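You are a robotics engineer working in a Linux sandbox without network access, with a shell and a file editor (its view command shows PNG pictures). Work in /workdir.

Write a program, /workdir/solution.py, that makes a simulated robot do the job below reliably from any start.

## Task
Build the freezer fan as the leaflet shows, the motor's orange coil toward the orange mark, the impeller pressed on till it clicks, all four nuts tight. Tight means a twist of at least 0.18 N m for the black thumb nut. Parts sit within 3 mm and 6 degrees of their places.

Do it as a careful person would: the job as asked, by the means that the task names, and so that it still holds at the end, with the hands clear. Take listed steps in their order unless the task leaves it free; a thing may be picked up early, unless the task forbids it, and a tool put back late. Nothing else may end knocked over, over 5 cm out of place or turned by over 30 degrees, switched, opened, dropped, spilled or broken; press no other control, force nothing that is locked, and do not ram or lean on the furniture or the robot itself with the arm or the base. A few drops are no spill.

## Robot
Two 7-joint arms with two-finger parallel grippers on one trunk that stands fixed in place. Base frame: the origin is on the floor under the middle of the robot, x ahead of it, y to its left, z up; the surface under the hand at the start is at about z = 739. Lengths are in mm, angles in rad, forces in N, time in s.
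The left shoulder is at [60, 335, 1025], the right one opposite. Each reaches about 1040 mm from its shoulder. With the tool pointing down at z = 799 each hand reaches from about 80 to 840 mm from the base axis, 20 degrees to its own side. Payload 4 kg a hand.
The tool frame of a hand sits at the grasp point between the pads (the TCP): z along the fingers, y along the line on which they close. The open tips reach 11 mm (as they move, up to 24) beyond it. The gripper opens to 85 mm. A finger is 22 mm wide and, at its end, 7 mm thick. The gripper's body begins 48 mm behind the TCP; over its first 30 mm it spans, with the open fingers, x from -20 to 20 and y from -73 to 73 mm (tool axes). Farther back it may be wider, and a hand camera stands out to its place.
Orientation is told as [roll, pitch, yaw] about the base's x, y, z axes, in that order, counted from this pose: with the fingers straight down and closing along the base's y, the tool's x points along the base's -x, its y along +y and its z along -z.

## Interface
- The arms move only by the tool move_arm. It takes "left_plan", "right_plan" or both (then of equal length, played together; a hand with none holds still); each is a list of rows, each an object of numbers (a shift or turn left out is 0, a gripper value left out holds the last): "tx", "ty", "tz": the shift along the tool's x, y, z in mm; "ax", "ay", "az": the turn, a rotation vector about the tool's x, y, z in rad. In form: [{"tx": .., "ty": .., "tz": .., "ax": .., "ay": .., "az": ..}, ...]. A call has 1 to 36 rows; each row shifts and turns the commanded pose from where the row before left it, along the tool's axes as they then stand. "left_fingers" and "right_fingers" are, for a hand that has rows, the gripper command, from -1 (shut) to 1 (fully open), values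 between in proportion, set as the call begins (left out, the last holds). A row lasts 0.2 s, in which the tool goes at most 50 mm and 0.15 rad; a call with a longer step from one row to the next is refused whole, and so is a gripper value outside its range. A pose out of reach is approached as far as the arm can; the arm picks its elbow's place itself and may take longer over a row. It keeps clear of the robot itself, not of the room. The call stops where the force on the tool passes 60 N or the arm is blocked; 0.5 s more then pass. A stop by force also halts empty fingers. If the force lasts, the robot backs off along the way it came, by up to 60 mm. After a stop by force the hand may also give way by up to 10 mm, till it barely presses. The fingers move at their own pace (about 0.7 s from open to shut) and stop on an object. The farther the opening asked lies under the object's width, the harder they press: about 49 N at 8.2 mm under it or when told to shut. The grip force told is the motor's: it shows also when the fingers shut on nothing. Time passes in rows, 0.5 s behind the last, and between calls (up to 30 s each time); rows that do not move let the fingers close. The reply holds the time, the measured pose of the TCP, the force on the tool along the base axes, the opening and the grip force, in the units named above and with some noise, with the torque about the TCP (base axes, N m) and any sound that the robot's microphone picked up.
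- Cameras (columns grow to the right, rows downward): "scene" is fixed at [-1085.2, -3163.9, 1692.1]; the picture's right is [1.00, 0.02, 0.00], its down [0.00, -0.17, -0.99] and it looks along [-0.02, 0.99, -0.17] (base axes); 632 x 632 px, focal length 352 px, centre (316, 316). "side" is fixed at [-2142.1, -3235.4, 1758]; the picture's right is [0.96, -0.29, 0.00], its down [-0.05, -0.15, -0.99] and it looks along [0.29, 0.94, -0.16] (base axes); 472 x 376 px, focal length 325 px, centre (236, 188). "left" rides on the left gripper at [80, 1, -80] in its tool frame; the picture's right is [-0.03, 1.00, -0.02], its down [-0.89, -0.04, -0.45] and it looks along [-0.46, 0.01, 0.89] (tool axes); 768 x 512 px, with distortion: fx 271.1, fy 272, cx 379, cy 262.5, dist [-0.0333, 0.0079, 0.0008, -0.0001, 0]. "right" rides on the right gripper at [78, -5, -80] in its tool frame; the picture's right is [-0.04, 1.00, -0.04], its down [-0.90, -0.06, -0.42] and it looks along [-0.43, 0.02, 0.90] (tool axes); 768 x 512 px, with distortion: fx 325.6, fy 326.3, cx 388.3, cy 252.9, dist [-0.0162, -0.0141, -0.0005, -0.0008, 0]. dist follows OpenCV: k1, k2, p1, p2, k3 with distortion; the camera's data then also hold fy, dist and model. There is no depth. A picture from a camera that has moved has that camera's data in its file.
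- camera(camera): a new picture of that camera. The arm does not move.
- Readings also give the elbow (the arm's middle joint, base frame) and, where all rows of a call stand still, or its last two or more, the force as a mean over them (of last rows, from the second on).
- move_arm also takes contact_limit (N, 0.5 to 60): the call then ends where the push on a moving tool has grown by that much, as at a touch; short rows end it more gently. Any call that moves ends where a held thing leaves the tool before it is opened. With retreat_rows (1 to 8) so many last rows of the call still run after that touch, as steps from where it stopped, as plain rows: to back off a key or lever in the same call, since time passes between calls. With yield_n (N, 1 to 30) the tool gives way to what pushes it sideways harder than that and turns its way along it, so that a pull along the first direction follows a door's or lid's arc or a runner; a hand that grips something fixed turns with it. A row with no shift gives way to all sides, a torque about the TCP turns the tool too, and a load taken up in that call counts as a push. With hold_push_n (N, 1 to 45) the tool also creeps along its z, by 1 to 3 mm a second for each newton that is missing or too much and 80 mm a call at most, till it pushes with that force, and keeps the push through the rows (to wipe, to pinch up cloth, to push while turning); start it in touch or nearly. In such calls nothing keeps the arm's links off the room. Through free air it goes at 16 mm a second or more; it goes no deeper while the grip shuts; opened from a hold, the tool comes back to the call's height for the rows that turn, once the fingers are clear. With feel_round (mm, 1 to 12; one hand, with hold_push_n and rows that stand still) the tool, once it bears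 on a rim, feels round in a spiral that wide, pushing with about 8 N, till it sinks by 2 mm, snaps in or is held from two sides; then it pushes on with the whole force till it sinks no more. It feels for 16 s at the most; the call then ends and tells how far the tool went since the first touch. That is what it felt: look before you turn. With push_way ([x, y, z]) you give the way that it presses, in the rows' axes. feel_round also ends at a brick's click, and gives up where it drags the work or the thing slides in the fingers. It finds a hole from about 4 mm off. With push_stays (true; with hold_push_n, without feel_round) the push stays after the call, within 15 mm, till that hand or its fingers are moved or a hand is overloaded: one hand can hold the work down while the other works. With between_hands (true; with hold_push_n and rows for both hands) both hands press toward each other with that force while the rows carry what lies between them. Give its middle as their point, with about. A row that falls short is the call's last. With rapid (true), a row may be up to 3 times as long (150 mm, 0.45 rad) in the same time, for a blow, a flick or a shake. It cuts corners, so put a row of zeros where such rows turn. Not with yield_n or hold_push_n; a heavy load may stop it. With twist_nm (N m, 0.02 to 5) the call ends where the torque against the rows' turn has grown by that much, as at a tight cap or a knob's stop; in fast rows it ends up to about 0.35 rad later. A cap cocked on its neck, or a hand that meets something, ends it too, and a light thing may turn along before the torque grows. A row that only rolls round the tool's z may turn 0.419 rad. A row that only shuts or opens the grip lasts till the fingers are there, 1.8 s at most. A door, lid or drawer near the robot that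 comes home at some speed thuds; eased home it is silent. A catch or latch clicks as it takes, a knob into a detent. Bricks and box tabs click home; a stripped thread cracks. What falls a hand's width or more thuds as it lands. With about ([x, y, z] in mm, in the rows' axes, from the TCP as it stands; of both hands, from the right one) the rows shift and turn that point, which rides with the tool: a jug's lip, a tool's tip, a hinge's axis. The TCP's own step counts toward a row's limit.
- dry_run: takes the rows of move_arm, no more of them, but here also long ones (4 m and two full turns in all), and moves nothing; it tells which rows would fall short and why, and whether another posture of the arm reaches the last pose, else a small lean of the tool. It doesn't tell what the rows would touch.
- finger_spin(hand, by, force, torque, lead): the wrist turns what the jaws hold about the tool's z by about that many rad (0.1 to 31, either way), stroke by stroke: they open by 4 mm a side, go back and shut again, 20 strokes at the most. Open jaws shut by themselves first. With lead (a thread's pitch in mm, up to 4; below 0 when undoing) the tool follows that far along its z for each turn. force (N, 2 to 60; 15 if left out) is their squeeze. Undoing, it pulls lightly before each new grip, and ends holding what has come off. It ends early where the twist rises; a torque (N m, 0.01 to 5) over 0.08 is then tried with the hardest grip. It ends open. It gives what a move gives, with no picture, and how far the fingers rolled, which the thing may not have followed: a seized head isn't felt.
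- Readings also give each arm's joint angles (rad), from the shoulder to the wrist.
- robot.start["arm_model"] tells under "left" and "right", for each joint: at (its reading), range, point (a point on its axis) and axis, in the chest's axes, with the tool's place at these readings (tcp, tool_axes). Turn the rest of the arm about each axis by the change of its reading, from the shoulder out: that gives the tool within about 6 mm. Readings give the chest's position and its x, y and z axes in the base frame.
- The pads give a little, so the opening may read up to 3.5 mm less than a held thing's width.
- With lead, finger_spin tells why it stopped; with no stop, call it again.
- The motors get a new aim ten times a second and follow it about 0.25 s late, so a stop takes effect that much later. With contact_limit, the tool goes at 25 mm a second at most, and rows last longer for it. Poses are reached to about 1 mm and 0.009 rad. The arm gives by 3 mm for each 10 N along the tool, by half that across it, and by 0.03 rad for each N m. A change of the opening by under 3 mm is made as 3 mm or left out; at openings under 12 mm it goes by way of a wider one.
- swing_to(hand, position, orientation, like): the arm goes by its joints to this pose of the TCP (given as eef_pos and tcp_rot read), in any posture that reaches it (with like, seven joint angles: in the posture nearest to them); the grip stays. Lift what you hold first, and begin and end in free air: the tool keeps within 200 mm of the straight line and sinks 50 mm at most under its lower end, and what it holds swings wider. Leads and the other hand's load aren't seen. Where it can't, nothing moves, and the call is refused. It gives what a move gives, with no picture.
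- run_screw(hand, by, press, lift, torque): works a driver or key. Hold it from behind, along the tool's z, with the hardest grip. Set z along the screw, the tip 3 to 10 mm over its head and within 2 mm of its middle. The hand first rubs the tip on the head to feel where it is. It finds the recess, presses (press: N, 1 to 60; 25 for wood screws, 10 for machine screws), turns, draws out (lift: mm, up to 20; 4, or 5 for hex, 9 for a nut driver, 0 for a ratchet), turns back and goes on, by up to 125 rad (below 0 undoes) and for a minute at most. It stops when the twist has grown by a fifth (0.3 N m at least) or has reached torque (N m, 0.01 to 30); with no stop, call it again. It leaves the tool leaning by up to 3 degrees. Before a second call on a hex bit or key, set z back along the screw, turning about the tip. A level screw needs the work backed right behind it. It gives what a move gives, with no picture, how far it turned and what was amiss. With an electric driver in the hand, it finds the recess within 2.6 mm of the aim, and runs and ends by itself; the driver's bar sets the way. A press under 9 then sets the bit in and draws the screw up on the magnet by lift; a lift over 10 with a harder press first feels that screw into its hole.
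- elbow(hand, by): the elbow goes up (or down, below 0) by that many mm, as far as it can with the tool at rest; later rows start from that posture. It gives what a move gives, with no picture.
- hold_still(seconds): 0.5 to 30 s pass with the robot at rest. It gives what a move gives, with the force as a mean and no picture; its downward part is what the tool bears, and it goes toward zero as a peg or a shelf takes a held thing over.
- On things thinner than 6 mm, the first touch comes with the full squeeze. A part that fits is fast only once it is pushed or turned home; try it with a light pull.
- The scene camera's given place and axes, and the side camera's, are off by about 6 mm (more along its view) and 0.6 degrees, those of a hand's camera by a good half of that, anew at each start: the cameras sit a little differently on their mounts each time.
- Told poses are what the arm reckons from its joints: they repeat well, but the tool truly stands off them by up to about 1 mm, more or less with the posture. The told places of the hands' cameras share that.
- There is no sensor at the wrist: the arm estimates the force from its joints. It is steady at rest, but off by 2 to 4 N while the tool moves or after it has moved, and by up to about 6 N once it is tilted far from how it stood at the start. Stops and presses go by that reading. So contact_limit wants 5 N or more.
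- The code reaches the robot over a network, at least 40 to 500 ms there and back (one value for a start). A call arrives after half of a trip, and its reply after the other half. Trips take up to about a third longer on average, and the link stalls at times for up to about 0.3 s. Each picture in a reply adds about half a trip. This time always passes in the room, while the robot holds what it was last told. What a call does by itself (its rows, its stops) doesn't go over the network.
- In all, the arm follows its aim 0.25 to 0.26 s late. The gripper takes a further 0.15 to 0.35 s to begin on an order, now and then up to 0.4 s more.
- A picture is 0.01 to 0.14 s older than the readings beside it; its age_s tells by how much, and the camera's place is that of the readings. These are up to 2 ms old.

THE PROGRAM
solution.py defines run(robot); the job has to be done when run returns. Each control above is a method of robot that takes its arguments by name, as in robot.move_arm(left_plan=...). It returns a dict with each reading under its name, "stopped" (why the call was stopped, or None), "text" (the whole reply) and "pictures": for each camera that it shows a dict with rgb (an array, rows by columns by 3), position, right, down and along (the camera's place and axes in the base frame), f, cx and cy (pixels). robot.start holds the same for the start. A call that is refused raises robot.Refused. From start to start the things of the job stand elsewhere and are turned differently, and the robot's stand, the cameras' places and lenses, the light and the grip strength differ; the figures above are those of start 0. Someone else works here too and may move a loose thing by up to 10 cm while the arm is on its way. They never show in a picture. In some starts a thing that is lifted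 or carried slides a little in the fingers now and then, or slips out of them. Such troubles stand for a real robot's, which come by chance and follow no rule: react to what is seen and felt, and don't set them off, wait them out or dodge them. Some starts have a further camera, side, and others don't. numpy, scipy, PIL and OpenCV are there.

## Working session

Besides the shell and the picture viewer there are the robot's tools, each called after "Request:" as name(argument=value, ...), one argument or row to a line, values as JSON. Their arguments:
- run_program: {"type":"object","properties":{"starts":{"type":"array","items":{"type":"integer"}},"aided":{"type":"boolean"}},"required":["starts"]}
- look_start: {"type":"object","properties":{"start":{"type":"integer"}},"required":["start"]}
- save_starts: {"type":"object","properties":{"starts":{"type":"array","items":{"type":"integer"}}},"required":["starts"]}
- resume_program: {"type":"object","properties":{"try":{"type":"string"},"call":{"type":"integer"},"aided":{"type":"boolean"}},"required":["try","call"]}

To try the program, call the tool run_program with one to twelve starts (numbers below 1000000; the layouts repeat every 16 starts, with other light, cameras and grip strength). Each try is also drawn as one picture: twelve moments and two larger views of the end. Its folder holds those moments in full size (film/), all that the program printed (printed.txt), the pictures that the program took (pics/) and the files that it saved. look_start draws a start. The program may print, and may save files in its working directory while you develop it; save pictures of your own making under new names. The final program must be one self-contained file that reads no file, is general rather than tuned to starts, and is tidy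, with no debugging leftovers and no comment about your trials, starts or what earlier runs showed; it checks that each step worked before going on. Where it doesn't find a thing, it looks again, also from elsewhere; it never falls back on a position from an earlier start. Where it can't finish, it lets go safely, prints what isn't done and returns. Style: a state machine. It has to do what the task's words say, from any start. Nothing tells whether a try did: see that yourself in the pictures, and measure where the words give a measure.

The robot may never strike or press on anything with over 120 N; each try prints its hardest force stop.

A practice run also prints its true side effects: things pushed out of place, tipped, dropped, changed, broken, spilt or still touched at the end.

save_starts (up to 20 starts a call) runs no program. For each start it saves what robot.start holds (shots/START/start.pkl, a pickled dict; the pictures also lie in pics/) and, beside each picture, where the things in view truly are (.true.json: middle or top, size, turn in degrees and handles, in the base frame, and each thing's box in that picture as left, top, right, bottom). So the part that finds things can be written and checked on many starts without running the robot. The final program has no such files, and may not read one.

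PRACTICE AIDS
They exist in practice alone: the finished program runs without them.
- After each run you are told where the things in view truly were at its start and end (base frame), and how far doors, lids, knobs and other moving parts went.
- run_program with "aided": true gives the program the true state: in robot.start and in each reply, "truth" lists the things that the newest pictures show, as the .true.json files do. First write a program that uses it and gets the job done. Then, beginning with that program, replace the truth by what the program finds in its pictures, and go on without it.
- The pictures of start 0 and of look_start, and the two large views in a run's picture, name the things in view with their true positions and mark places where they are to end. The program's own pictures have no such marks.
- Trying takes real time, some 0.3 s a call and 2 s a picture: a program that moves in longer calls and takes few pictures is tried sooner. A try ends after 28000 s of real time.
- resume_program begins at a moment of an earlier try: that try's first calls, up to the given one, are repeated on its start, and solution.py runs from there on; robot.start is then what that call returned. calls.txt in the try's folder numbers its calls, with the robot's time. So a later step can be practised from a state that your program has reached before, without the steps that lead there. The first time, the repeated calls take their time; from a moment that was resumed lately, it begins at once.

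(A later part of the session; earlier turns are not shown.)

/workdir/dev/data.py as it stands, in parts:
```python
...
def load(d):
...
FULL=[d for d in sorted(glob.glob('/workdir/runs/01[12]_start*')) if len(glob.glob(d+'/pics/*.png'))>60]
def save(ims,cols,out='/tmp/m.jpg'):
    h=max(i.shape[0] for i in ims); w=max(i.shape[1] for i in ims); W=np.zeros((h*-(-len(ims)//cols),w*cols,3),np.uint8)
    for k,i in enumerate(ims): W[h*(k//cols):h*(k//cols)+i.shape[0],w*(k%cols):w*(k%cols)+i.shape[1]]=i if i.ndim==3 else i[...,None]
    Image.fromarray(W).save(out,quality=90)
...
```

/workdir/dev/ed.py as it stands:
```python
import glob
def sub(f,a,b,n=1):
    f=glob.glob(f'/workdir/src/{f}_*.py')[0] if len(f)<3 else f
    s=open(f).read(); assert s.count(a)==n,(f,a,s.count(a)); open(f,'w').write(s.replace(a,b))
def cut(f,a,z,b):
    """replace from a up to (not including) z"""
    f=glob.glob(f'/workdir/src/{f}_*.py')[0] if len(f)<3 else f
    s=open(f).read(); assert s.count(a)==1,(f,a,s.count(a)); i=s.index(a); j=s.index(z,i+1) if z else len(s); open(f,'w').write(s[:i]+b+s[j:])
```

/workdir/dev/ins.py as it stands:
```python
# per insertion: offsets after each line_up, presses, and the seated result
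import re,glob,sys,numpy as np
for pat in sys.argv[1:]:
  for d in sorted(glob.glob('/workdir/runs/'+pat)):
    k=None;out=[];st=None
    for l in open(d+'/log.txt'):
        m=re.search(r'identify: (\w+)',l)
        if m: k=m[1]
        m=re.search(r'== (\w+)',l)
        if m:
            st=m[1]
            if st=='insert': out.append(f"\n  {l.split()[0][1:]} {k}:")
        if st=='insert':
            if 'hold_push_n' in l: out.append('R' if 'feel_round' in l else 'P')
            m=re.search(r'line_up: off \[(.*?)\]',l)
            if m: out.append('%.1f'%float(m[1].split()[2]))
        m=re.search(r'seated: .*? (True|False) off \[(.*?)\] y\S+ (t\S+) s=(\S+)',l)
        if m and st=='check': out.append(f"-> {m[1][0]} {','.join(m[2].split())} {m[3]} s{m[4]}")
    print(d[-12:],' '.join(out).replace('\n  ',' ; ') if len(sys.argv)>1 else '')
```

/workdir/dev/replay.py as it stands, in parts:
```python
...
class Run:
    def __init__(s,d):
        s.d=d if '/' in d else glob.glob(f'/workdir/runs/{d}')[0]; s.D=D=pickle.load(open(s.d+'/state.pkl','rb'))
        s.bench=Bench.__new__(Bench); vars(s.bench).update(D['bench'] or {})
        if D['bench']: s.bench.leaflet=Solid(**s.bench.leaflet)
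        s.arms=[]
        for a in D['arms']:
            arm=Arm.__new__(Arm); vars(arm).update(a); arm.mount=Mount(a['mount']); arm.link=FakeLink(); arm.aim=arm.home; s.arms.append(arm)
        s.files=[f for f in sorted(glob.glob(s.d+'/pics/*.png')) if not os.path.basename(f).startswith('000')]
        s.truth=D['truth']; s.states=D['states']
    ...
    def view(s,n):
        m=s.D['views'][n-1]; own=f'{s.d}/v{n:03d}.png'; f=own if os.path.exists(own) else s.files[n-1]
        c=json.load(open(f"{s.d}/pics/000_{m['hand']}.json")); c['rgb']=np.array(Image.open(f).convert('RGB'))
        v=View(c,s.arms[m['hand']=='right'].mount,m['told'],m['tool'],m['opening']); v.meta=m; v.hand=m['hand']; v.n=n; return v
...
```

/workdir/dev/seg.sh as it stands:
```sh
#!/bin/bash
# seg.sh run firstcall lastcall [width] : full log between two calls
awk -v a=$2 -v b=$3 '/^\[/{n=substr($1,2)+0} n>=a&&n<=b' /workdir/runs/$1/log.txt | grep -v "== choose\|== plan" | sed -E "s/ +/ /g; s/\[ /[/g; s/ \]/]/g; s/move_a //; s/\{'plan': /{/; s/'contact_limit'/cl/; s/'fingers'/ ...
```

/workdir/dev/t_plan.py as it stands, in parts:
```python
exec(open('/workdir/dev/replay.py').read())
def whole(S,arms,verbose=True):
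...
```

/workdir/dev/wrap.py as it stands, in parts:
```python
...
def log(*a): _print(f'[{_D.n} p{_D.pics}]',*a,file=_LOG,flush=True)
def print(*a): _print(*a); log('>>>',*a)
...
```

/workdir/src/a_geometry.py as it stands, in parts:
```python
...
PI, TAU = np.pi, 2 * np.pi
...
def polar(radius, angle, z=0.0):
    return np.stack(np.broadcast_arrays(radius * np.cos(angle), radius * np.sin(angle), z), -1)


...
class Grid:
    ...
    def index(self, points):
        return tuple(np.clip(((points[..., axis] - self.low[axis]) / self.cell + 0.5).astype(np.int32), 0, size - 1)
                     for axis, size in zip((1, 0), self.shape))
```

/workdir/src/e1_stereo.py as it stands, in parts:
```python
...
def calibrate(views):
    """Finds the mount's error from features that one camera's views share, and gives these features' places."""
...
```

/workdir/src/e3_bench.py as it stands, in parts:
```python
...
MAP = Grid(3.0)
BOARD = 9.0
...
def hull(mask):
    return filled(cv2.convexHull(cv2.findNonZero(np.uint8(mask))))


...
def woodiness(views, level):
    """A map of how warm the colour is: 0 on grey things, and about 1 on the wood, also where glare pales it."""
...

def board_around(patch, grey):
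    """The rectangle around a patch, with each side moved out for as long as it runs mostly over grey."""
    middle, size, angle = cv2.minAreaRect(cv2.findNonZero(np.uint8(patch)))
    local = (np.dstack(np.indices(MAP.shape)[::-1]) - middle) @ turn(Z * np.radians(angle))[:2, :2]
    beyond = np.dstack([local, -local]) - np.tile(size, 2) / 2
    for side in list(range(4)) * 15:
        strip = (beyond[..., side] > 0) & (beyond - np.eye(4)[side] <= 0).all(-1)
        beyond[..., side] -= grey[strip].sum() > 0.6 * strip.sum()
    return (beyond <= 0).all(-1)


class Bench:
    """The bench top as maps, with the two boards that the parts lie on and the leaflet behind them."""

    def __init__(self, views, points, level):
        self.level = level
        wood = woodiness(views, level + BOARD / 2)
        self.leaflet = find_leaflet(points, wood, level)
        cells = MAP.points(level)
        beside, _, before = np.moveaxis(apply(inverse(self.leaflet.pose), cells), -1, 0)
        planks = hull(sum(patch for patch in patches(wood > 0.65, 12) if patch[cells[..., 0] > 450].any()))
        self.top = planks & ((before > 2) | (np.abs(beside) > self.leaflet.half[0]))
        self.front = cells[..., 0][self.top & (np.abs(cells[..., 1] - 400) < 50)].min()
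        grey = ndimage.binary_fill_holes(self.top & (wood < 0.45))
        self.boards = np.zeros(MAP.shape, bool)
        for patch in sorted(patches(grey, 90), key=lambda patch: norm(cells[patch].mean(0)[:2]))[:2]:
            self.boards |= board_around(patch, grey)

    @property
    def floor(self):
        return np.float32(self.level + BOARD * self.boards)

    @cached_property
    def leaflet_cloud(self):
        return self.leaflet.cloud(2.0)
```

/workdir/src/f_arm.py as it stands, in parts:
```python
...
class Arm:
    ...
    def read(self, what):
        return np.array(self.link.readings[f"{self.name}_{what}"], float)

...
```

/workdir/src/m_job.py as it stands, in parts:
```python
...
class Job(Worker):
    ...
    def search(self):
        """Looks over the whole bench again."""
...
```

```bash
cd /workdir && cat dev/t_find.py | head -30; cat > dev/t_bench.py <<'E'
exec(open('/workdir/dev/replay.py').read())
def survey_views(d):
    if d in FULL:
        V,T=load(d); return V[:30]
    R=Run(d); return [R.view(n) for n in range(1,31)]
CF='/workdir/dev/bench_points.pkl'; C=pickle.load(open(CF,'rb')) if os.path.exists(CF) else {}
ims=[]
for d in [d for p in sys.argv[1:] for d in sorted(glob.glob('/workdir/runs/'+p)) if d in FULL or os.path.exists(d+'/state.pkl')]:
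    V=survey_views(d); M=list(dict.fromkeys(v.mount for v in V))
    if d not in C:
        C[d]=np.vstack([calibrate([v for v in V if v.mount is m]) for m in M]),[m.error for m in M]; pickle.dump(C,open(CF,'wb'))
    P=C[d][0]
    for m,e in zip(M,C[d][1]): m.error=e
    lv=np.median(P[P[:,2]<775,2])-BOARD; t=time.time(); B=Bench(V,P,lv); t=time.time()-t; w=woodiness(V,lv+BOARD/2)
    im=np.repeat(np.uint8(np.clip(60+110*w,0,255))[...,None],3,2).copy()
    for m,c in((B.boards,(255,0,255)),(B.top,(0,0,255))):
        cs_,_=cv2.findContours(np.uint8(m),cv2.RETR_EXTERNAL,cv2.CHAIN_APPROX_SIMPLE); cv2.drawContours(im,cs_,-1,c,1)
        if c[0]: sizes=[sorted(round(3*s) for s in cv2.minAreaRect(k)[1]) for k in cs_]
    print(d[14:],B.front,B.leaflet.half.round(),sizes,f'{t:.1f}s',flush=True)
    im=np.ascontiguousarray(np.rot90(im[::-1])); cv2.putText(im,d[14:],(3,12),0,.45,(255,255,0),1); ims.append(cv2.resize(im,None,fx=.75,fy=.75,interpolation=cv2.INTER_AREA))
save(ims,5)
E
python dev/t_bench.py '011*' '012*' '015*' '017*'
```

```text
exec(open('/workdir/dev/data.py').read())
PP=pickle.load(open('/workdir/dev/points.pkl','rb')); ims=[]
for d in FULL:
    V,T=load(d); pts,mm=PP[d]
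    for v in V: v.mount.error=mm[v.hand]
    vs=[v for v in V if v.tag in('high','low')]; t0=time.time()
    b=Bench(vs,pts,np.median(pts[pts[:,2]<775,2])-BOARD); lf=[t for t in T if 'leaflet' in t['name']][0]
    print(d,'%.1f'%(time.time()-t0),b.level,b.front,b.leaflet.pose[:3,3],b.leaflet.half,np.degrees([yaw_of(b.leaflet.pose),tilt_of(b.leaflet.pose)]),lf['centre'],lf['yaw'])
    parts=[]; sc=.96; region=b.top.copy()
    for name in('base plate','shroud','guard','impeller','motor','cushion','drip ring','nut','spacer'):
        m=MK[name].sized(sc); tr=np.array([true_part(t,m.scale).middle for t in T if kind(t)==name]); t0=time.time(); n=4 if name in('nut','spacer') else 1
        f=sightings(m,m.faces,vs,b.floor,region,parts,n)
        print('  %-10s'%name,'%.1fs'%(time.time()-t0),' '.join('%s%.2f(%.0f,t%d,c%.1f)'%('*' if p in f else '',s,norm(tr-p.middle).min(),np.degrees(tilt_of(p.pose)),contrast(p,best_views(vs,p.middle))) for s,p in sorted(sightings.found,key=lambda q:-q[0])[:3*n]))
        if name=='base plate': f=fit_with_mounts(f,vs); f=fit_with_mounts(f,vs+[v for v in V if v.tag=='plate']); sc=f[0].model.scale; b.level=f[0].pose[2,3]; print('   ',sc,b.level,f[0].middle-tr[0])
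        parts+=f
        for p in f:
            k=np.zeros(MAP.shape,bool); k[MAP.index(p.cloud)]=1; region&=cv2.dilate(np.uint8(k),disc(2))==0
    ims.append(np.rot90(np.uint8(np.dstack([b.top,b.boards,region]))[::-1]*200))
save(ims,3)
011_start12 351.0 [228. 161.   2.] [[294, 303], [295, 301]] 1.6s
011_start13 291.0 [224. 159.   2.] [[303, 338], [301, 334]] 1.4s
011_start15 276.0 [181. 126.   2.] [[270, 321], [271, 322]] 1.4s
011_start2 384.0 [225. 159.   2.] [[270, 302], [267, 304]] 1.4s
011_start5 315.0 [178. 124.   2.] [[268, 308], [268, 305]] 1.4s
015_start161 348.0 [181. 127.   2.] [[295, 297], [295, 296]] 1.3s
015_start162 381.0 [225. 159.   2.] [[270, 300], [268, 302]] 1.3s
015_start163 384.0 [224. 159.   2.] [[294, 297], [297, 298]] 1.3s
015_start164 444.0 [225. 159.   2.] [[288, 309], [291, 306]] 1.3s
015_start166 408.0 [224. 158.   2.] [[264, 326], [263, 326]] 1.3s
015_start175 276.0 [176. 123.   2.] [[270, 321], [270, 322]] 1.3s
017_start160 417.0 [227. 161.   2.] [[267, 330], [270, 334]] 1.3s
017_start164 444.0 [225. 159.   2.] [[288, 312], [291, 306]] 1.3s
017_start165 315.0 [225. 159.   2.] [[268, 306], [266, 304]] 1.3s
017_start167 363.0 [228. 161.   2.] [[293, 324], [292, 322]] 1.3s
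017_start168 519.0 [225. 159.   2.] [[286, 325], [287, 325]] 1.3s
017_start169 417.0 [224. 159.   2.] [[262, 345], [262, 345]] 1.3s
017_start170 411.0 [223. 158.   2.] [[259, 313], [257, 311]] 1.3s
017_start171 450.0 [223. 157.   2.] [[265, 307], [263, 307]] 1.3s
017_start172 348.0 [229. 162.   2.] [[297, 303], [295, 302]] 1.2s
017_start174 408.0 [226. 160.   2.] [[278, 297], [275, 297]] 1.3s
```

View /tmp/m.jpg

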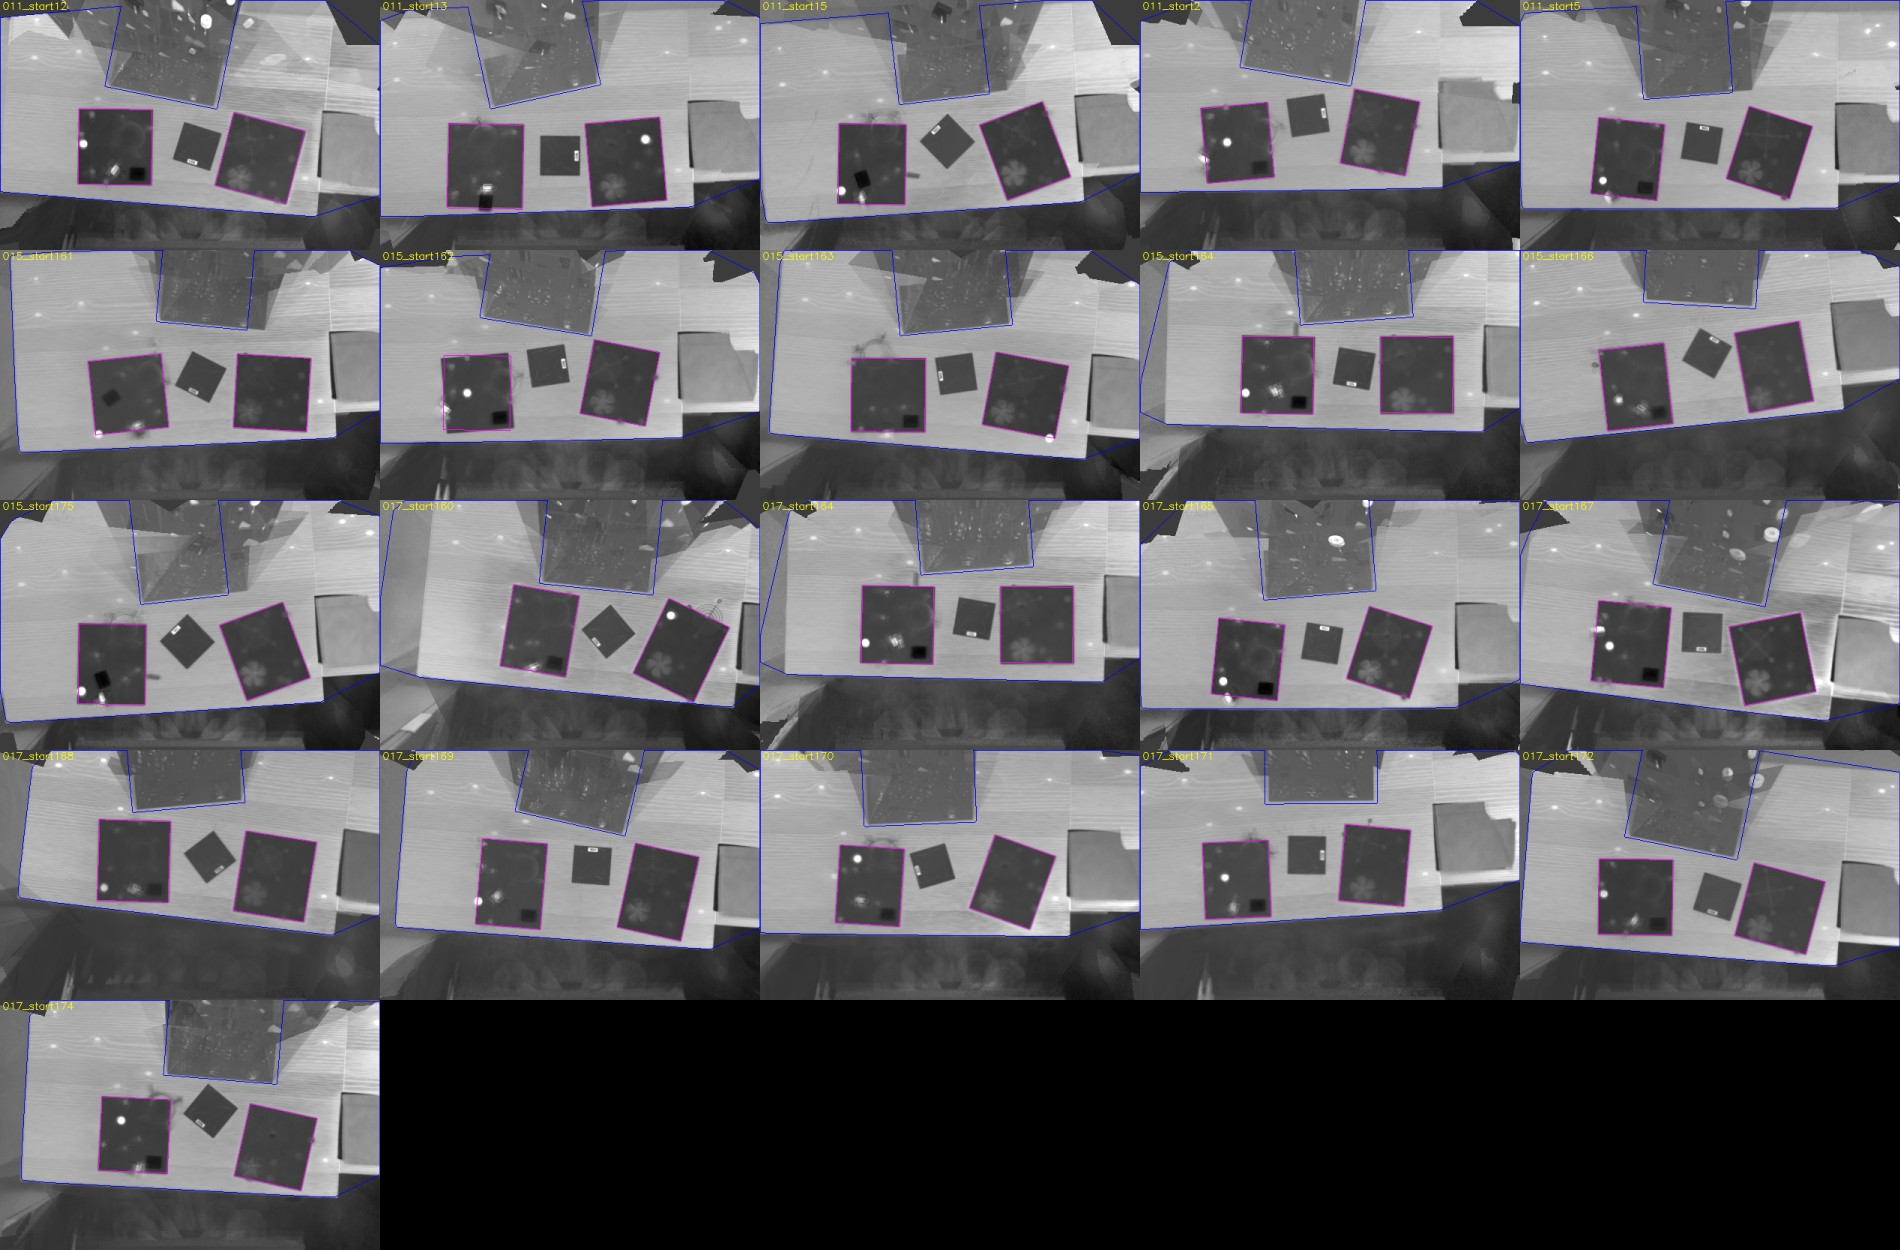

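```bash
cd /workdir && cat > /tmp/e.py <<'E'
exec(open('dev/ed.py').read())
cut('e3','def board_around(','class Bench:','''def board_around(middle, grey):
    """The rectangle around a point that takes in the most grey and the least else, as a mask."""
    steps, options = np.arange(-75, 76), []
    for yaw in np.arange(0, PI / 2, 0.015):
        points = middle + MAP.cell * (polar(steps, yaw)[:, None] + polar(steps, yaw + PI / 2))
        gains, inside = grey[MAP.index(points)] - 0.6, [np.abs(steps) < 30] * 2
        for axis in (0, 1, 0, 1):
            total = np.cumsum(np.moveaxis(gains, axis, 0) @ inside[1 - axis])
            inside[axis] = (steps > steps[total[steps < 0].argmin()]) & (steps <= total[steps >= 0].argmax())
        options.append((gains[np.ix_(*inside)].sum(), points[np.ix_(*inside)]))
    mask = np.zeros(MAP.shape, bool)
    mask[MAP.index(max(options, key=lambda option: option[0])[1])] = True
    return hull(mask)


''')
sub('e3','board_around(patch, grey)','board_around(cells[patch].mean(0), grey)')
E
python /tmp/e.py; grep -n -A4 "^def polar" src/*.py; python dev/t_bench.py '011*' '012*' '015*' '017*'; python dev/t_bench.py '015*162' '017*160' '017*167' '011*13' '017*172' >/dev/null
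```

```text
src/a_geometry.py:88:def polar(radius, angle, z=0.0):
src/a_geometry.py-89-    return np.stack(np.broadcast_arrays(radius * np.cos(angle), radius * np.sin(angle), z), -1)
src/a_geometry.py-90-
src/a_geometry.py-91-
src/a_geometry.py-92-def blur(image, sigma):
011_start12 351.0 [228. 161.   2.] [[297, 303], [300, 306]] 2.4s
011_start13 291.0 [224. 159.   2.] [[306, 339], [306, 336]] 2.1s
011_start15 276.0 [181. 126.   2.] [[276, 324], [273, 324]] 2.1s
011_start2 384.0 [225. 159.   2.] [[270, 303], [270, 306]] 2.2s
011_start5 315.0 [178. 124.   2.] [[273, 309], [270, 309]] 2.1s
015_start161 348.0 [181. 127.   2.] [[297, 300], [300, 300]] 2.1s
015_start162 381.0 [225. 159.   2.] [[273, 303], [270, 303]] 2.1s
015_start163 384.0 [224. 159.   2.] [[294, 297], [300, 300]] 2.1s
015_start164 444.0 [225. 159.   2.] [[294, 312], [288, 306]] 2.0s
015_start166 408.0 [224. 158.   2.] [[264, 327], [264, 330]] 2.1s
015_start175 276.0 [176. 123.   2.] [[273, 321], [270, 324]] 2.2s
017_start160 417.0 [227. 161.   2.] [[270, 333], [273, 336]] 2.2s
017_start164 444.0 [225. 159.   2.] [[291, 312], [288, 306]] 2.2s
017_start165 315.0 [225. 159.   2.] [[270, 309], [270, 306]] 2.1s
017_start167 363.0 [228. 161.   2.] [[297, 324], [294, 324]] 2.1s
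017_start168 519.0 [225. 159.   2.] [[288, 330], [288, 330]] 2.1s
017_start169 417.0 [224. 159.   2.] [[264, 348], [264, 348]] 2.1s
017_start170 411.0 [223. 158.   2.] [[261, 318], [257, 314]] 2.1s
017_start171 450.0 [223. 157.   2.] [[270, 312], [267, 312]] 2.1s
017_start172 348.0 [229. 162.   2.] [[300, 306], [300, 306]] 2.2s
017_start174 408.0 [226. 160.   2.] [[279, 303], [276, 300]] 2.1s
```

View /tmp/m.jpg

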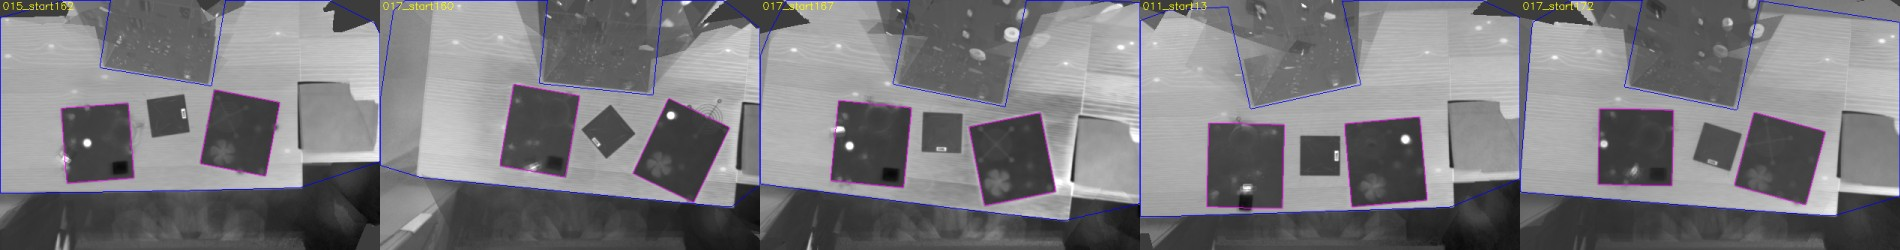

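```bash
cd /workdir && for s in 165 174 171 168; do echo "--- $s"; grep ">>>" runs/017_start$s/log.txt | grep ":" | grep -v Trace | cut -c1-100 | head -3; done; dev/seg.sh 017_start171 88 96 230;  dev/seg.sh 017_start171 102 108 230 | tail -6; dev/seg.sh 017_start171 114 122 230
```

```text
--- 165
[483 p184] >>> check: the nut does not sit in its place
[495 p190] >>> inspect: the nut is not where it was seen
--- 174
[201 p80] >>> insert: the impeller sticks on its way down
--- 171
[95 p41] >>> slide: the fingers closed to 45.2 mm on a width of 54.3 mm
[107 p45] >>> slide: the fingers closed to 45.2 mm on a width of 54.3 mm
--- 168
[102 p43] >>> slide: the fan is still too far off
[503 p193] >>> search: no nut was found
[548 p214] >>> search: no nut was found
[89 p39] 158.1 l {8 f: 1.0} [736.4 126.4 909.1] [0.133 -0.173 -2.232] F [-0.5 1.5 -1.4] Mz 0.02 w 85.1 0.0
[90 p40] take_stock: 
 shroud [731.3 309.7 747.4] y46.5 t0.3 TRUTH d=[0.2 -0.3 1.9] y136.0 t0
 guard [785.4 -136.8 748.1] y27.7 t0.2 TRUTH d=[0.4 0.2 2.7] y28.0 t0
 impeller [595.9 -130.4 747.1] y8.0 t0.2 TRUTH d=[0.2 0.5 0.6] y-70.0 t0
 motor [513.4 359. 747.2] y164.8 t0.2 TRUTH d=[0.5 -0.5 1.] y165.0 t0
 cushion [527.4 288.9 742.5] y91.6 t5.1 TRUTH d=[-1.1 0.6 -2.9] y-88.0 t0
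 drip ring [639.8 418.1 747.2] y0.9 t0.8 TRUTH d=[0.7 -0.9 1.9] y84.0 t0
 nut [564.2 -218.2 747.4] y2.4 t1.6 TRUTH d=[1.2 0.6 1.5] y56.0 t0
 nut [708.9 -291. 747.2] y2.6 t0.2 TRUTH d=[1. -0. 1.3] y-142.0 t0
 nut [788.3 -279.3 747.1] y2.7 t1.4 TRUTH d=[1.1 -0.3 1.2] y-48.0 t0
 nut [538.9 -280.5 746.2] y4.6 t0.6 TRUTH d=[0.9 0.5 0.3] y-97.0 t0
 spacer [687.1 480.6 747.4] y-1.4 t0.8 TRUTH d=[0.3 -0.7 1.1] y-23.0 t0
 spacer [593.4 474.3 747.2] y5.9 t0.4 TRUTH d=[0.2 -0.7 1.] y178.0 t0
 spacer [564. 378.1 747.] y14.7 t1.1 TRUTH d=[-0. -0.4 0.8] y167.0 t0
 spacer [744.3 441. 747.] y15.6 t0.7 TRUTH d=[0.1 -0.2 0.7] y-10.0 t0
[90 p40] >>> base plate and 14 parts found
[90 p40] == slide
[90 p40] plan_slide: left cost 0.90 seat False w54.3 load [0. 0. 22.72] lean [0.27 0.27] to [593.4 59.7 737.9] y-1.0 t0.3
[91 p40] 191.1 l {12 f: 0.51} [729.4 91.6 777.6] [0.004 0.002 3.128] F [0.6 0.6 -1.8] Mz 0.08 w 64.4 0.0
[92 p41] track: True [728.7 91.2 737.6] y-1.0 t0.0 s=0.90 TRUTH d=[-0.4 -0.8 2.9] y-1.0 t0
[93 p41] 192.3 l {2} [728.8 91.2 778.3] [0.005 0.002 3.128] F [-0.1 0.7 -0.9] Mz 0.08 w 64.4 0.0
[94 p41] 194.3 l {7 cl: 7.0} [729.0 91.1 764.8] [-0.004 0.002 3.127] F [0.1 -0.5 -0.4] Mz -0.02 w 64.4 0.1
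[95 p41] 196.2 l {5 f: 0.07} [728.7 90.4 768.8] [-0.004 0.0 3.126] F [1.4 0.4 0.8] Mz 0.01 w 45.2 0.0 row 3: the held thing left the tool; the commanded pose is now the measured one
[95 p41] >>> slide: the fingers closed to 45.2 mm on a width of 54.3 mm
[95 p41] == recover
[96 p41] 197.7 l {4} [728.8 89.8 885.6] [-0.004 0.002 3.126] F [0.1 0.5 -0.5] Mz -0.06 w 45.2 0.0
[105 p45] 216.8 l {2} [729.5 91.6 777.3] [0.0 0.002 3.128] F [0.5 -1.2 0.3] Mz -0.02 w 64.4 0.2
[106 p45] 218.8 l {7 cl: 7.0} [727.7 92.2 765.1] [0.0 0.002 3.128] F [1.8 1.2 -1.0] Mz 0.05 w 64.4 0.0
[107 p45] 220.8 l {5 f: 0.07} [730.0 92.1 768.9] [0.002 0.005 3.127] F [0.4 -0.7 3.8] Mz -0.18 w 45.2 0.0
[107 p45] >>> slide: the fingers closed to 45.2 mm on a width of 54.3 mm
[107 p45] == recover
[108 p45] 222.2 l {4} [728.6 92.5 885.2] [0.0 0.003 3.127] F [0.7 0.7 -0.3] Mz -0.04 w 45.2 0.1
[114 p48] track: True [729.1 91.9 737.8] y-0.8 t0.1 s=0.79 TRUTH d=[-0. -1.1 3.1] y-1.0 t0
[114 p48] == slide
[114 p48] plan_slide: left cost 1.32 seat False w54.3 load [0. 0. 22.72] lean [0.1 0.1] to [577.1 51.9 737.8] y-0.8 t0.1
[115 p48] 240.1 l {17 f: 0.51} [729.4 92.2 777.6] [0.002 0.0 3.128] F [0.9 0.8 0.2] Mz -0.03 w 64.4 0.1
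[116 p49] track: True [729. 91.9 737.5] y-0.9 t0.0 s=0.89 TRUTH d=[-0. -1.2 2.8] y-1.0 t0
[117 p49] 241.3 l {2} [729.5 92.4 778.1] [0.002 0.0 3.128] F [0.8 0.7 0.4] Mz -0.02 w 64.4 0.1
[118 p49] 243.2 l {7 cl: 7.0} [729.2 91.7 764.2] [0.002 0.0 3.128] F [1.4 0.4 0.9] Mz -0.04 w 64.4 0.1
[119 p49] 245.4 l {5 f: 0.07} [729.0 91.6 764.0] [-0.007 -0.002 3.128] F [0.3 0.9 0.0] Mz -0.07 w 54.1 69.0
[120 p49] 253.2 l {36 cl: 20} [577.8 50.7 763.0] [-0.007 0.0 3.128] F [0.2 1.0 0.5] Mz 0.06 w 54.1 69.4
[121 p49] 254.7 l {1 cl: 20} [575.2 51.6 763.2] [-0.009 -0.002 3.128] F [-0.9 0.0 -3.9] Mz -0.01 w 54.1 68.9
[122 p49] 257.4 l {5 f: 0.51} [575.5 51.2 764.6] [0.0 -0.002 3.127] F [1.0 0.9 -0.1] Mz 0.15 w 64.7 0.1
```

```bash
cd /workdir && cat > dev/zerr.py <<'E'
import re,sys,glob,numpy as np
np.set_printoptions(precision=1,suppress=True)
for d in [d for p in sys.argv[1:] for d in sorted(glob.glob('/workdir/runs/'+p))]:
    E={}; arm=None
    for l in open(d+'/log.txt'):
        if m:=re.search(r'\d ([lr]) move_a',l): arm=m[1]
        if m:=re.search(r'\]  (track|identify|in_hand):.*TRUTH d=\[([^\]]*)\]',l): E.setdefault((m[1],arm if m[1]!='track' else ''),[]).append(np.array(m[2].split(),float))
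    print(d[14:],' '.join(f'{k[0][:5]}{k[1]} {np.median(v,0)[2]:+.1f}±{np.std(np.array(v)[:,2].clip(-5,5)):.1f}' for k,v in sorted(E.items())))
E
python dev/zerr.py '01[5-7]*'; dev/seg.sh 017_start174 188 204 250 | cut -c1-230; echo; dev/seg.sh 017_start165 470 500 230 | grep -v "f: 1.0"
```

```text
015_start160 
015_start161 identl +0.6±0.3 identr +1.2±0.3 in_hal +0.7±0.7 in_har +1.6±0.5 track +1.6±0.2
015_start162 identl +0.5±0.2 identr +1.7±0.0 in_hal -0.2±0.7 in_har +1.2±0.3 track +2.0±0.3
015_start163 identl -0.2±0.3 identr -0.3±0.4 in_hal -0.5±0.8 in_har +0.0±0.4 track +1.0±0.3
015_start164 identl -0.1±2.5 in_hal -2.2±1.4 track +0.8±0.2
015_start165 
015_start166 identl +1.6±0.5 identr +2.0±0.3 in_hal +1.3±0.9 in_har +1.9±1.1 track +2.8±0.3
015_start175 identl +0.9±0.2 identr -0.7±0.4 in_hal +0.8±1.5 in_har -0.5±0.6 track +0.4±0.3
016_start163 track +0.8±0.3
017_start160 identl +0.4±0.3 identr +0.1±0.3 in_hal +0.5±0.5 in_har +0.3±0.4 track +1.3±0.2
017_start164 identl -2.0±0.4 identr -0.3±0.2 in_hal -1.7±0.6 in_har -0.3±0.4 track -0.2±0.3
017_start165 identl -0.5±0.4 identr +0.6±1.5 in_hal -0.8±0.4 in_har +0.5±1.3 track +0.7±0.5
017_start167 identl -0.2±0.2 identr +0.7±0.1 in_hal -0.2±0.4 in_har +0.5±0.3 track +1.4±0.2
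017_start168 identl +0.7±0.2 identr +0.9±0.3 in_hal +0.3±0.3 in_har +0.9±0.6 track +1.1±0.2
017_start169 identl -1.8±0.3 identr -2.6±0.4 in_hal -2.2±0.8 in_har -2.0±0.8 track -1.3±0.2
017_start170 identl +0.8±0.3 identr +1.1±0.3 in_hal +0.8±0.4 in_har +1.1±0.9 track +2.0±0.2
017_start171 identl +1.6±0.3 identr +1.6±0.4 in_hal +1.4±0.4 in_har +2.0±0.3 track +3.2±0.2
017_start172 identl -0.1±0.4 identr +0.2±0.5 in_hal +0.0±0.4 in_har +0.6±0.3 track +1.1±0.2
017_start174 identl -1.2±0.6 identr -0.4±0.4 in_hal -1.2±0.4 in_har -0.1±0.6 track -0.4±0.3
[188 p74] 438.9 r {20} [601.1 -91.1 889.3] [0.005 0.003 -2.787] F [-1.4 -0.2 -1.5] Mz 0.03 w 26.4 88.0
[189 p75] track: True [602.1 -91.9 737.6] y-129.4 t0.0 s=0.66 TRUTH d=[0.1 -0.8 -0.4] y-129.0 t0
[189 p75] in_hand: shift [0.16 -0.1 0.01] turn [-0.04 0.05 0.02] s=0.72 TRUTH d=[-0.1 -1.6 -0.] y33.0 t0
[189 p75] line_up: off [-0.46 1.19 46.86]
[190 p75] 441.1 r {4} [601.7 -92.4 868.4] [0.002 -0.005 -2.779] F [-2.2 1.0 0.7] Mz 0.11 w 26.4 88.7
[191 p76] track: True [602.2 -91.4 737.7] y-129.4 t0.0 s=0.71 TRUTH d=[0.2 -0.4 -0.3] y-129.0 t0
[191 p76] in_hand: shift [0.19 -0.4 -0.13] turn [0.01 -0.11 -0.13] s=0.73 TRUTH d=[0.2 -1.4 -0.8] y33.0 t0
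[191 p76] line_up: off [-0.23 -0.11 26.01]
[191 p76] == insert
[192 p76] 443.0 r {2} [602.0 -92.3 862.9] [0.0 -0.003 -2.787] F [0.0 0.3 -1.2] Mz 0.04 w 26.4 87.8
[193 p76] 446.3 r {12 cl: 7.0} [602.1 -92.5 844.2] [0.002 -0.003 -2.787] F [-2.5 -0.4 1.9] Mz 0.1 w 26.4 88.6 row 12: TOUCH
[194 p77] track: True [602.1 -91.7 737.7] y-129.4 t0.0 s=0.74 TRUTH d=[0.1 -0.7 -0.3] y-129.0 t0
[194 p77] in_hand: shift [0.11 0.24 -0.08] turn [-0.07 -0. 0.1] s=0.77 TRUTH d=[-0.1 -0.7 0.1] y33.0 t0
[194 p77] line_up: off [0.48 -0.11 1.88]
[195 p77] 448.4 r {3 cl: 7.0} [601.8 -92.4 844.1] [0.0 0.001 -2.778] F [-1.2 -1.0 7.9] Mz 0.04 w 26.4 88.4
[196 p78] track: True [602.2 -91.6 737.7] y-129.4 t0.1 s=0.76 TRUTH d=[0.3 -0.6 -0.3] y-129.0 t0
[196 p78] in_hand: shift [0.14 -0.05 -0.13] turn [-0.05 0.06 0.01] s=0.76 TRUTH d=[-0.2 -1.4 0.1] y33.0 t0
[196 p78] line_up: off [0.24 0.12 1.86]
[197 p78] 450.1 r {1 cl: 7.0} [601.8 -92.2 844.1] [0.0 0.003 -2.778] F [-1.2 -0.8 8.1] Mz 0.04 w 26.4 88.6
[198 p78] 451.8 r {5 'hold_push_n': 14 } [602.3 -92.1 844.0] [0.0 0.003 -2.778] F [-2.1 -0.9 13.8] Mz 0.04 w 26.4 88.0
[199 p79] track: True [602.3 -91.6 737.7] y-129.4 t0.1 s=0.74 TRUTH d=[0.3 -0.6 -0.3] y-129.0 t0
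[199 p79] in_hand: shift [0.05 0.04 -0.09] turn [-0.05 -0.06 -0.06] s=0.77 TRUTH d=[0.4 -1.1 0.1] y34.0 t0
[199 p79] line_up: off [0.84 0.4 1.87]
[200 p79] 453.8 r {3 cl: 7.0} [602.4 -92.2 843.9] [0.0 0.005 -2.778] F [-3.2 -1.9 19.6] Mz 0.04 w 26.4 88.1
[201 p80] track: True [602.1 -91.6 737.7] y-129.4 t0.0 s=0.74 TRUTH d=[0.2 -0.6 -0.3] y-129.0 t0
[201 p80] in_hand: shift [-0.09 0.01 -0.01] turn [-0.05 -0.06 -0.01] s=0.76 TRUTH d=[0.5 -1.2 0.] y34.0 t0
[201 p80] line_up: off [1.07 0.34 1.81]
[201 p80] >>> insert: the impeller sticks on its way down
[201 p80] == recover
[202 p80] 459.3 r {20} [479.1 -245.1 808.1] [-0.01 0.0 3.094] F [-1.6 0.6 0.8] Mz 0.11 w 26.4 87.9
[203 p81] in_hand: shift [0.04 -0.57 0.12] turn [0. -0.17 -0.22] s=0.85 TRUTH d=[0. -0.7 0.1] y10.0 t1
[204 p81] 460.9 r {2} [480.0 -245.3 802.7] [-0.005 0.007 3.087] F [-1.6 0.0 -1.0] Mz 0.02 w 26.4 87.6

[470 p179] 1014.8 r {2} [641.4 78.5 867.9] [0.002 -0.002 -2.51] F [-1.0 -1.2 -0.1] Mz -0.08 w 23.5 42.6
[471 p179] 1017.0 r {10 cl: 7.0} [641.1 78.2 860.8] [0.002 -0.003 -2.51] F [-1.1 0.2 -1.0] Mz -0.06 w 23.5 43.2 row 8: TOUCH
[472 p180] track: True [577.2 30.7 731.] y81.0 t0.1 s=0.65 TRUTH d=[0.1 -0.2 0.9] y81.0 t0
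[472 p180] in_hand: shift [-0.05 0.2 -0.05] turn [0. -0.02 0.01] s=0.58 TRUTH d=[-0.7 -1.8 -2.1] y-158.0 t0
[472 p180] line_up: off [-0.46 -0.28 7.52]
[473 p180] 1019.2 r {4} [641.6 78.4 871.3] [0.002 -0.002 -2.51] F [-0.7 -0.8 -0.7] Mz -0.16 w 23.5 42.8
[474 p181] track: True [577. 31.1 731.] y81.0 t0.1 s=0.66 TRUTH d=[-0.1 0.1 1.] y81.0 t0
[474 p181] in_hand: shift [-0.02 -0.36 -0.03] turn [-0.01 -0.12 -0.01] s=0.54 TRUTH d=[-1.4 -1.3 -1.5] y-158.0 t0
[474 p181] line_up: off [0.03 -0.08 17.94]
[475 p181] 1021.9 r {2} [643.1 79.5 869.6] [0.002 -0.002 -2.518] F [1.2 -1.1 1.1] Mz -0.1 w 23.5 42.0
[476 p181] 1024.6 r {11 cl: 7.0} [642.9 79.2 858.0] [0.002 -0.002 -2.518] F [0.4 -0.5 -0.8] Mz 0.05 w 23.5 42.3 row 11: TOUCH
[477 p182] track: True [577. 30.9 730.9] y81.0 t0.1 s=0.67 TRUTH d=[-0. -0. 0.9] y81.0 t0
[477 p182] in_hand: shift [-1.87 0.12 -0.77] turn [0. 0.31 0.04] s=0.39 TRUTH d=[-2.6 -2.7 -4.1] y-159.0 t0
[477 p182] line_up: off [-0.13 -0.48 5.6]
[478 p182] 1028.1 r {5 f: -0.19} [642.7 79.2 856.8] [0.002 -0.002 -2.51] F [1.4 -0.9 -0.2] Mz 0.03 w 34.3 0.0 heard: thud
[478 p182] == check
[479 p182] 1029.1 r {2} [642.5 79.1 878.7] [0.002 -0.002 -2.51] F [1.1 -0.4 -1.9] Mz 0.04 w 34.3 0.0
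[483 p184] track: True [577.3 31. 731.] y80.9 t0.4 s=0.52 TRUTH d=[-0. -0.2 1.] y81.0 t0
[483 p184] seated: nut False off [-2.2 -3.8 1.3] y1.2 t1.8 s=0.24 TRUTH d=[21.9 110.6 2.4] y141.0 t0
[483 p184] >>> check: the nut does not sit in its place
[483 p184] == recover
[489 p187] track: True [577.3 31.5 731.2] y81.0 t0.2 s=0.47 TRUTH d=[0.1 0.5 1.2] y81.0 t0
[489 p187] == inspect
[495 p190] identify: nut NONE [642.5 78.3 832.] y-54.4 t0.3 TRUTH d=[18.4 113.3 5.9] y141.0 t0
[495 p190] >>> inspect: the nut is not where it was seen
[495 p190] == recover
```

```bash
cd /workdir && dev/seg.sh 017_start165 448 470 200 | grep -v "f: 1.0" | tail -32; python dev/ins.py '017_*' | cut -c1-220 | tail -40
```

```text
[448 p171] 968.5 l {19} [289.8 314.3 1060.5] [0.002 -0.002 3.067] F [0.3 -0.4 -0.7] Mz -0.03 w 85.2 0.0
[449 p171] 971.2 l swing_ {'position': [290.0 315.0 1060.0] 'orientation': [0.0 0.0 3.07] 'like': [-0.22 -0.18 -0.22 1.97 -0.04 1.35 0.08]} [290.4 314.6 1060.0] [0.002 0.0 3.067] F [-0.1 0.6 -0.3] Mz 
[455 p174] identify: nut [610.9 -357.2 740.8] y20.3 t0.0 moved 0.6 s=0.64 TRUTH d=[0.9 -0.2 0.7] y158.0 t0
[455 p174] plan_carry: right cost 0.88 seat True w24.4 load [4. 0. 19.78] lean [0. 0.18] to [641.7 78.4 825.5] y-54.1 t0.2
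[455 p174] == pick
[456 p174] 992.8 r {22 f: -0.19} [606.3 -356.1 790.6] [0.0 0.0 2.974] F [0.4 -0.6 -0.9] Mz 0.01 w 34.8 0.0
[458 p175] 993.9 r {2} [606.7 -357.5 790.9] [0.0 0.0 2.974] F [-0.5 -0.4 -0.9] Mz 0.01 w 34.8 0.0
[459 p175] 996.1 r {8 cl: 7.0} [607.1 -356.8 768.7] [0.0 0.0 2.974] F [1.6 -0.2 0.4] Mz 0.12 w 34.8 0.0
[460 p175] 998.1 r {5 f: -0.64} [607.1 -356.8 768.7] [0.0 0.0 2.974] F [1.6 -0.1 0.3] Mz 0.12 w 24.0 44.4
[460 p175] == bring
[461 p175] 1004.1 r {27} [639.0 75.5 894.2] [-0.004 0.005 -2.517] F [0.5 0.2 -0.9] Mz 0.07 w 23.5 43.2
[462 p176] track: True [577.1 30.9 731.2] y81.0 t0.1 s=0.64 TRUTH d=[-0. -0.1 1.2] y81.0 t0
[462 p176] in_hand: shift [-2.12 0.51 -0.85] turn [0. 0.36 0.09] s=0.48 TRUTH d=[-0.4 -0.9 -2.] y-159.0 t0
[462 p176] line_up: off [-1.99 -2.5 40.25]
[463 p176] 1006.6 r {4} [641.9 77.8 874.4] [0.002 0.0 -2.512] F [-0.1 -0.9 0.2] Mz 0.01 w 23.5 42.4
[464 p177] track: True [577.1 31. 731.1] y81.0 t0.1 s=0.67 TRUTH d=[-0. 0. 1.] y81.0 t0
[464 p177] in_hand: shift [-0.36 -0.15 -0.17] turn [0. 0.04 0.] s=0.49 TRUTH d=[-0.9 -0.8 -1.6] y-158.0 t0
[464 p177] line_up: off [0.48 -0.54 20.81]
[464 p177] == insert
[465 p177] 1008.5 r {2} [641.7 77.7 868.6] [0.002 -0.002 -2.512] F [0.6 0.0 -0.4] Mz 0.0 w 23.5 42.5
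[466 p177] 1010.7 r {10 cl: 7.0} [641.4 78.7 861.5] [0.002 -0.002 -2.51] F [-0.8 -2.4 -0.2] Mz 0.04 w 23.5 42.6 row 8: TOUCH
[467 p178] track: True [576.9 30.9 730.9] y81.0 t0.0 s=0.65 TRUTH d=[-0.1 -0.1 0.8] y81.0 t0
[467 p178] in_hand: shift [-0.08 0.36 -0.06] turn [0. -0.02 0.01] s=0.59 TRUTH d=[-1.3 -1.3 -1.4] y-158.0 t0
[467 p178] line_up: off [0.13 0.08 8.25]
[468 p178] 1012.8 r {3} [641.8 78.6 871.3] [-0.002 -0.009 -2.51] F [-1.1 -0.6 0.0] Mz -0.14 w 23.5 42.5
[469 p179] track: True [577.1 31. 731.] y81.0 t0.1 s=0.67 TRUTH d=[0. 0. 1.] y81.0 t0
[469 p179] in_hand: shift [-0.01 -0.24 -0.03] turn [-0.01 -0.13 -0.01] s=0.55 TRUTH d=[-1.2 -1.2 -1.6] y-158.0 t0
[469 p179] line_up: off [0.17 0.01 17.84]
[470 p179] 1014.8 r {2} [641.4 78.5 867.9] [0.002 -0.002 -2.51] F [-1.0 -1.2 -0.1] Mz -0.08 w 23.5 42.6
017_start160  ; 118 cushion: -0.2 -> T -0.4,0.,-0.7 t0.1 s0.70  ; 145 motor: -0.1 -> T -0.1,0.3,-0.1 t0.1 s0.64  ; 169 drip: -0.1 -> T -0.3,0.3,-0.1 t0.1 s0.74  ; 193 impeller: 0.8 -> T -0.3,-0.3,0.3 t0.1 s0.80  ; 231 sp
017_start164  ; 118 cushion: 0.1 -> T 0.4,-0.1,-0.6 t0.0 s0.70  ; 142 motor: 0.1 -> T -0.,0.,0. t0.1 s0.57  ; 167 drip: -0.0 -> T -0.1,0.4,-0.3 t0.1 s0.77  ; 192 impeller: 1.4 -> T 0.1,-0.1,0.7 t0.1 s0.74  ; 249 spacer: 
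017_start165  ; 105 cushion: 0.5 -> T -0.4,-0.2,-0.5 t0.1 s0.73  ; 132 motor: 0.3 -> T -0.4,0.4,0.3 t0.1 s0.52  ; 157 drip: -0.2 -> T -0.2,-0.2,-0.1 t0.0 s0.76  ; 183 impeller: 0.9 -> T 0.2,-0.4,0.7 t0.1 s0.79  ; 219 spa
017_start167  ; 105 cushion: 0.2 -> T 0.6,-0.3,-0.6 t0.1 s0.63  ; 130 motor: -0.2 -> T 0.1,-0.2,0. t0.1 s0.61  ; 154 drip: -0.2 -> T 0.3,0.2,0.3 t0.0 s0.67  ; 179 impeller: 0.9 -> T 0.1,-0.1,0.4 t0.0 s0.53  ; 217 spacer:
017_start168  ; 138 cushion: 0.4 -> T 0.5,0.9,-0.1 t0.1 s0.74  ; 162 motor: -0.2 -> T 0.4,0.9,0.2 t0.1 s0.60  ; 187 drip: -0.1 -> T 0.6,-0.4,0.3 t0.0 s0.84  ; 212 impeller: 0.4 -> T -0.1,-0.1,0.2 t0.1 s0.80  ; 250 spacer
017_start169  ; 118 cushion: 0.6 -> T -0.4,-0.9,-0.4 t0.1 s0.65  ; 142 motor: 0.4 -> T -0.3,-0.5,0.7 t0.1 s0.54  ; 167 drip: -0.7 -> T -0.6,-0.8,0.6 t0.0 s0.81  ; 192 impeller: 0.9 -> T 0.3,-0.3,0.5 t0.1 s0.71  ; 230 spa
017_start170  ; 117 cushion: 0.2 -> T -0.5,0.7,0.4 t0.1 s0.63  ; 141 motor: 0.2 -> T 0.1,-0.,0.5 t0.1 s0.62  ; 165 drip: 0.4 -> T -0.1,0.2,0.4 t0.1 s0.78  ; 227 impeller: 1.2 -> T -0.2,-0.2,0.3 t0.1 s0.76  ; 267 spacer: 
017_start171  ; 145 cushion: -0.1 -> T 0.5,0.2,-0.2 t0.1 s0.57  ; 170 motor: 0.3 -> T 0.3,-0.,0.5 t0.0 s0.46  ; 194 drip: -0.1 -> T 0.1,-0.4,-0.3 t0.1 s0.71  ; 220 impeller: 0.8 -> T -0.2,0.3,0.2 t0.1 s0.72  ; 256 spacer
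017_start172  ; 105 cushion: -0.1 -> T 0.5,-0.4,-0.6 t0.1 s0.74  ; 129 motor: -0.1 -> T 0.5,0.,0.4 t0.0 s0.66  ; 153 drip: 0.2 -> T 0.2,0.1,0.3 t0.0 s0.81  ; 178 impeller: 0.8 -> T -0.3,0.2,0.5 t0.0 s0.79  ; 214 spacer: 
017_start174  ; 118 cushion: 0.6 -> T -0.3,0.3,-0.7 t0.0 s0.71  ; 142 motor: 0.5 -> T 0.2,0.3,0.7 t0.1 s0.62  ; 166 drip: -0.1 -> T -0.2,0.9,0.3 t0.0 s0.86  ; 191 impeller: 1.9 1.9 P 1.9 1.8  ; 228 impeller: 1.9 1.9 P 1.
```

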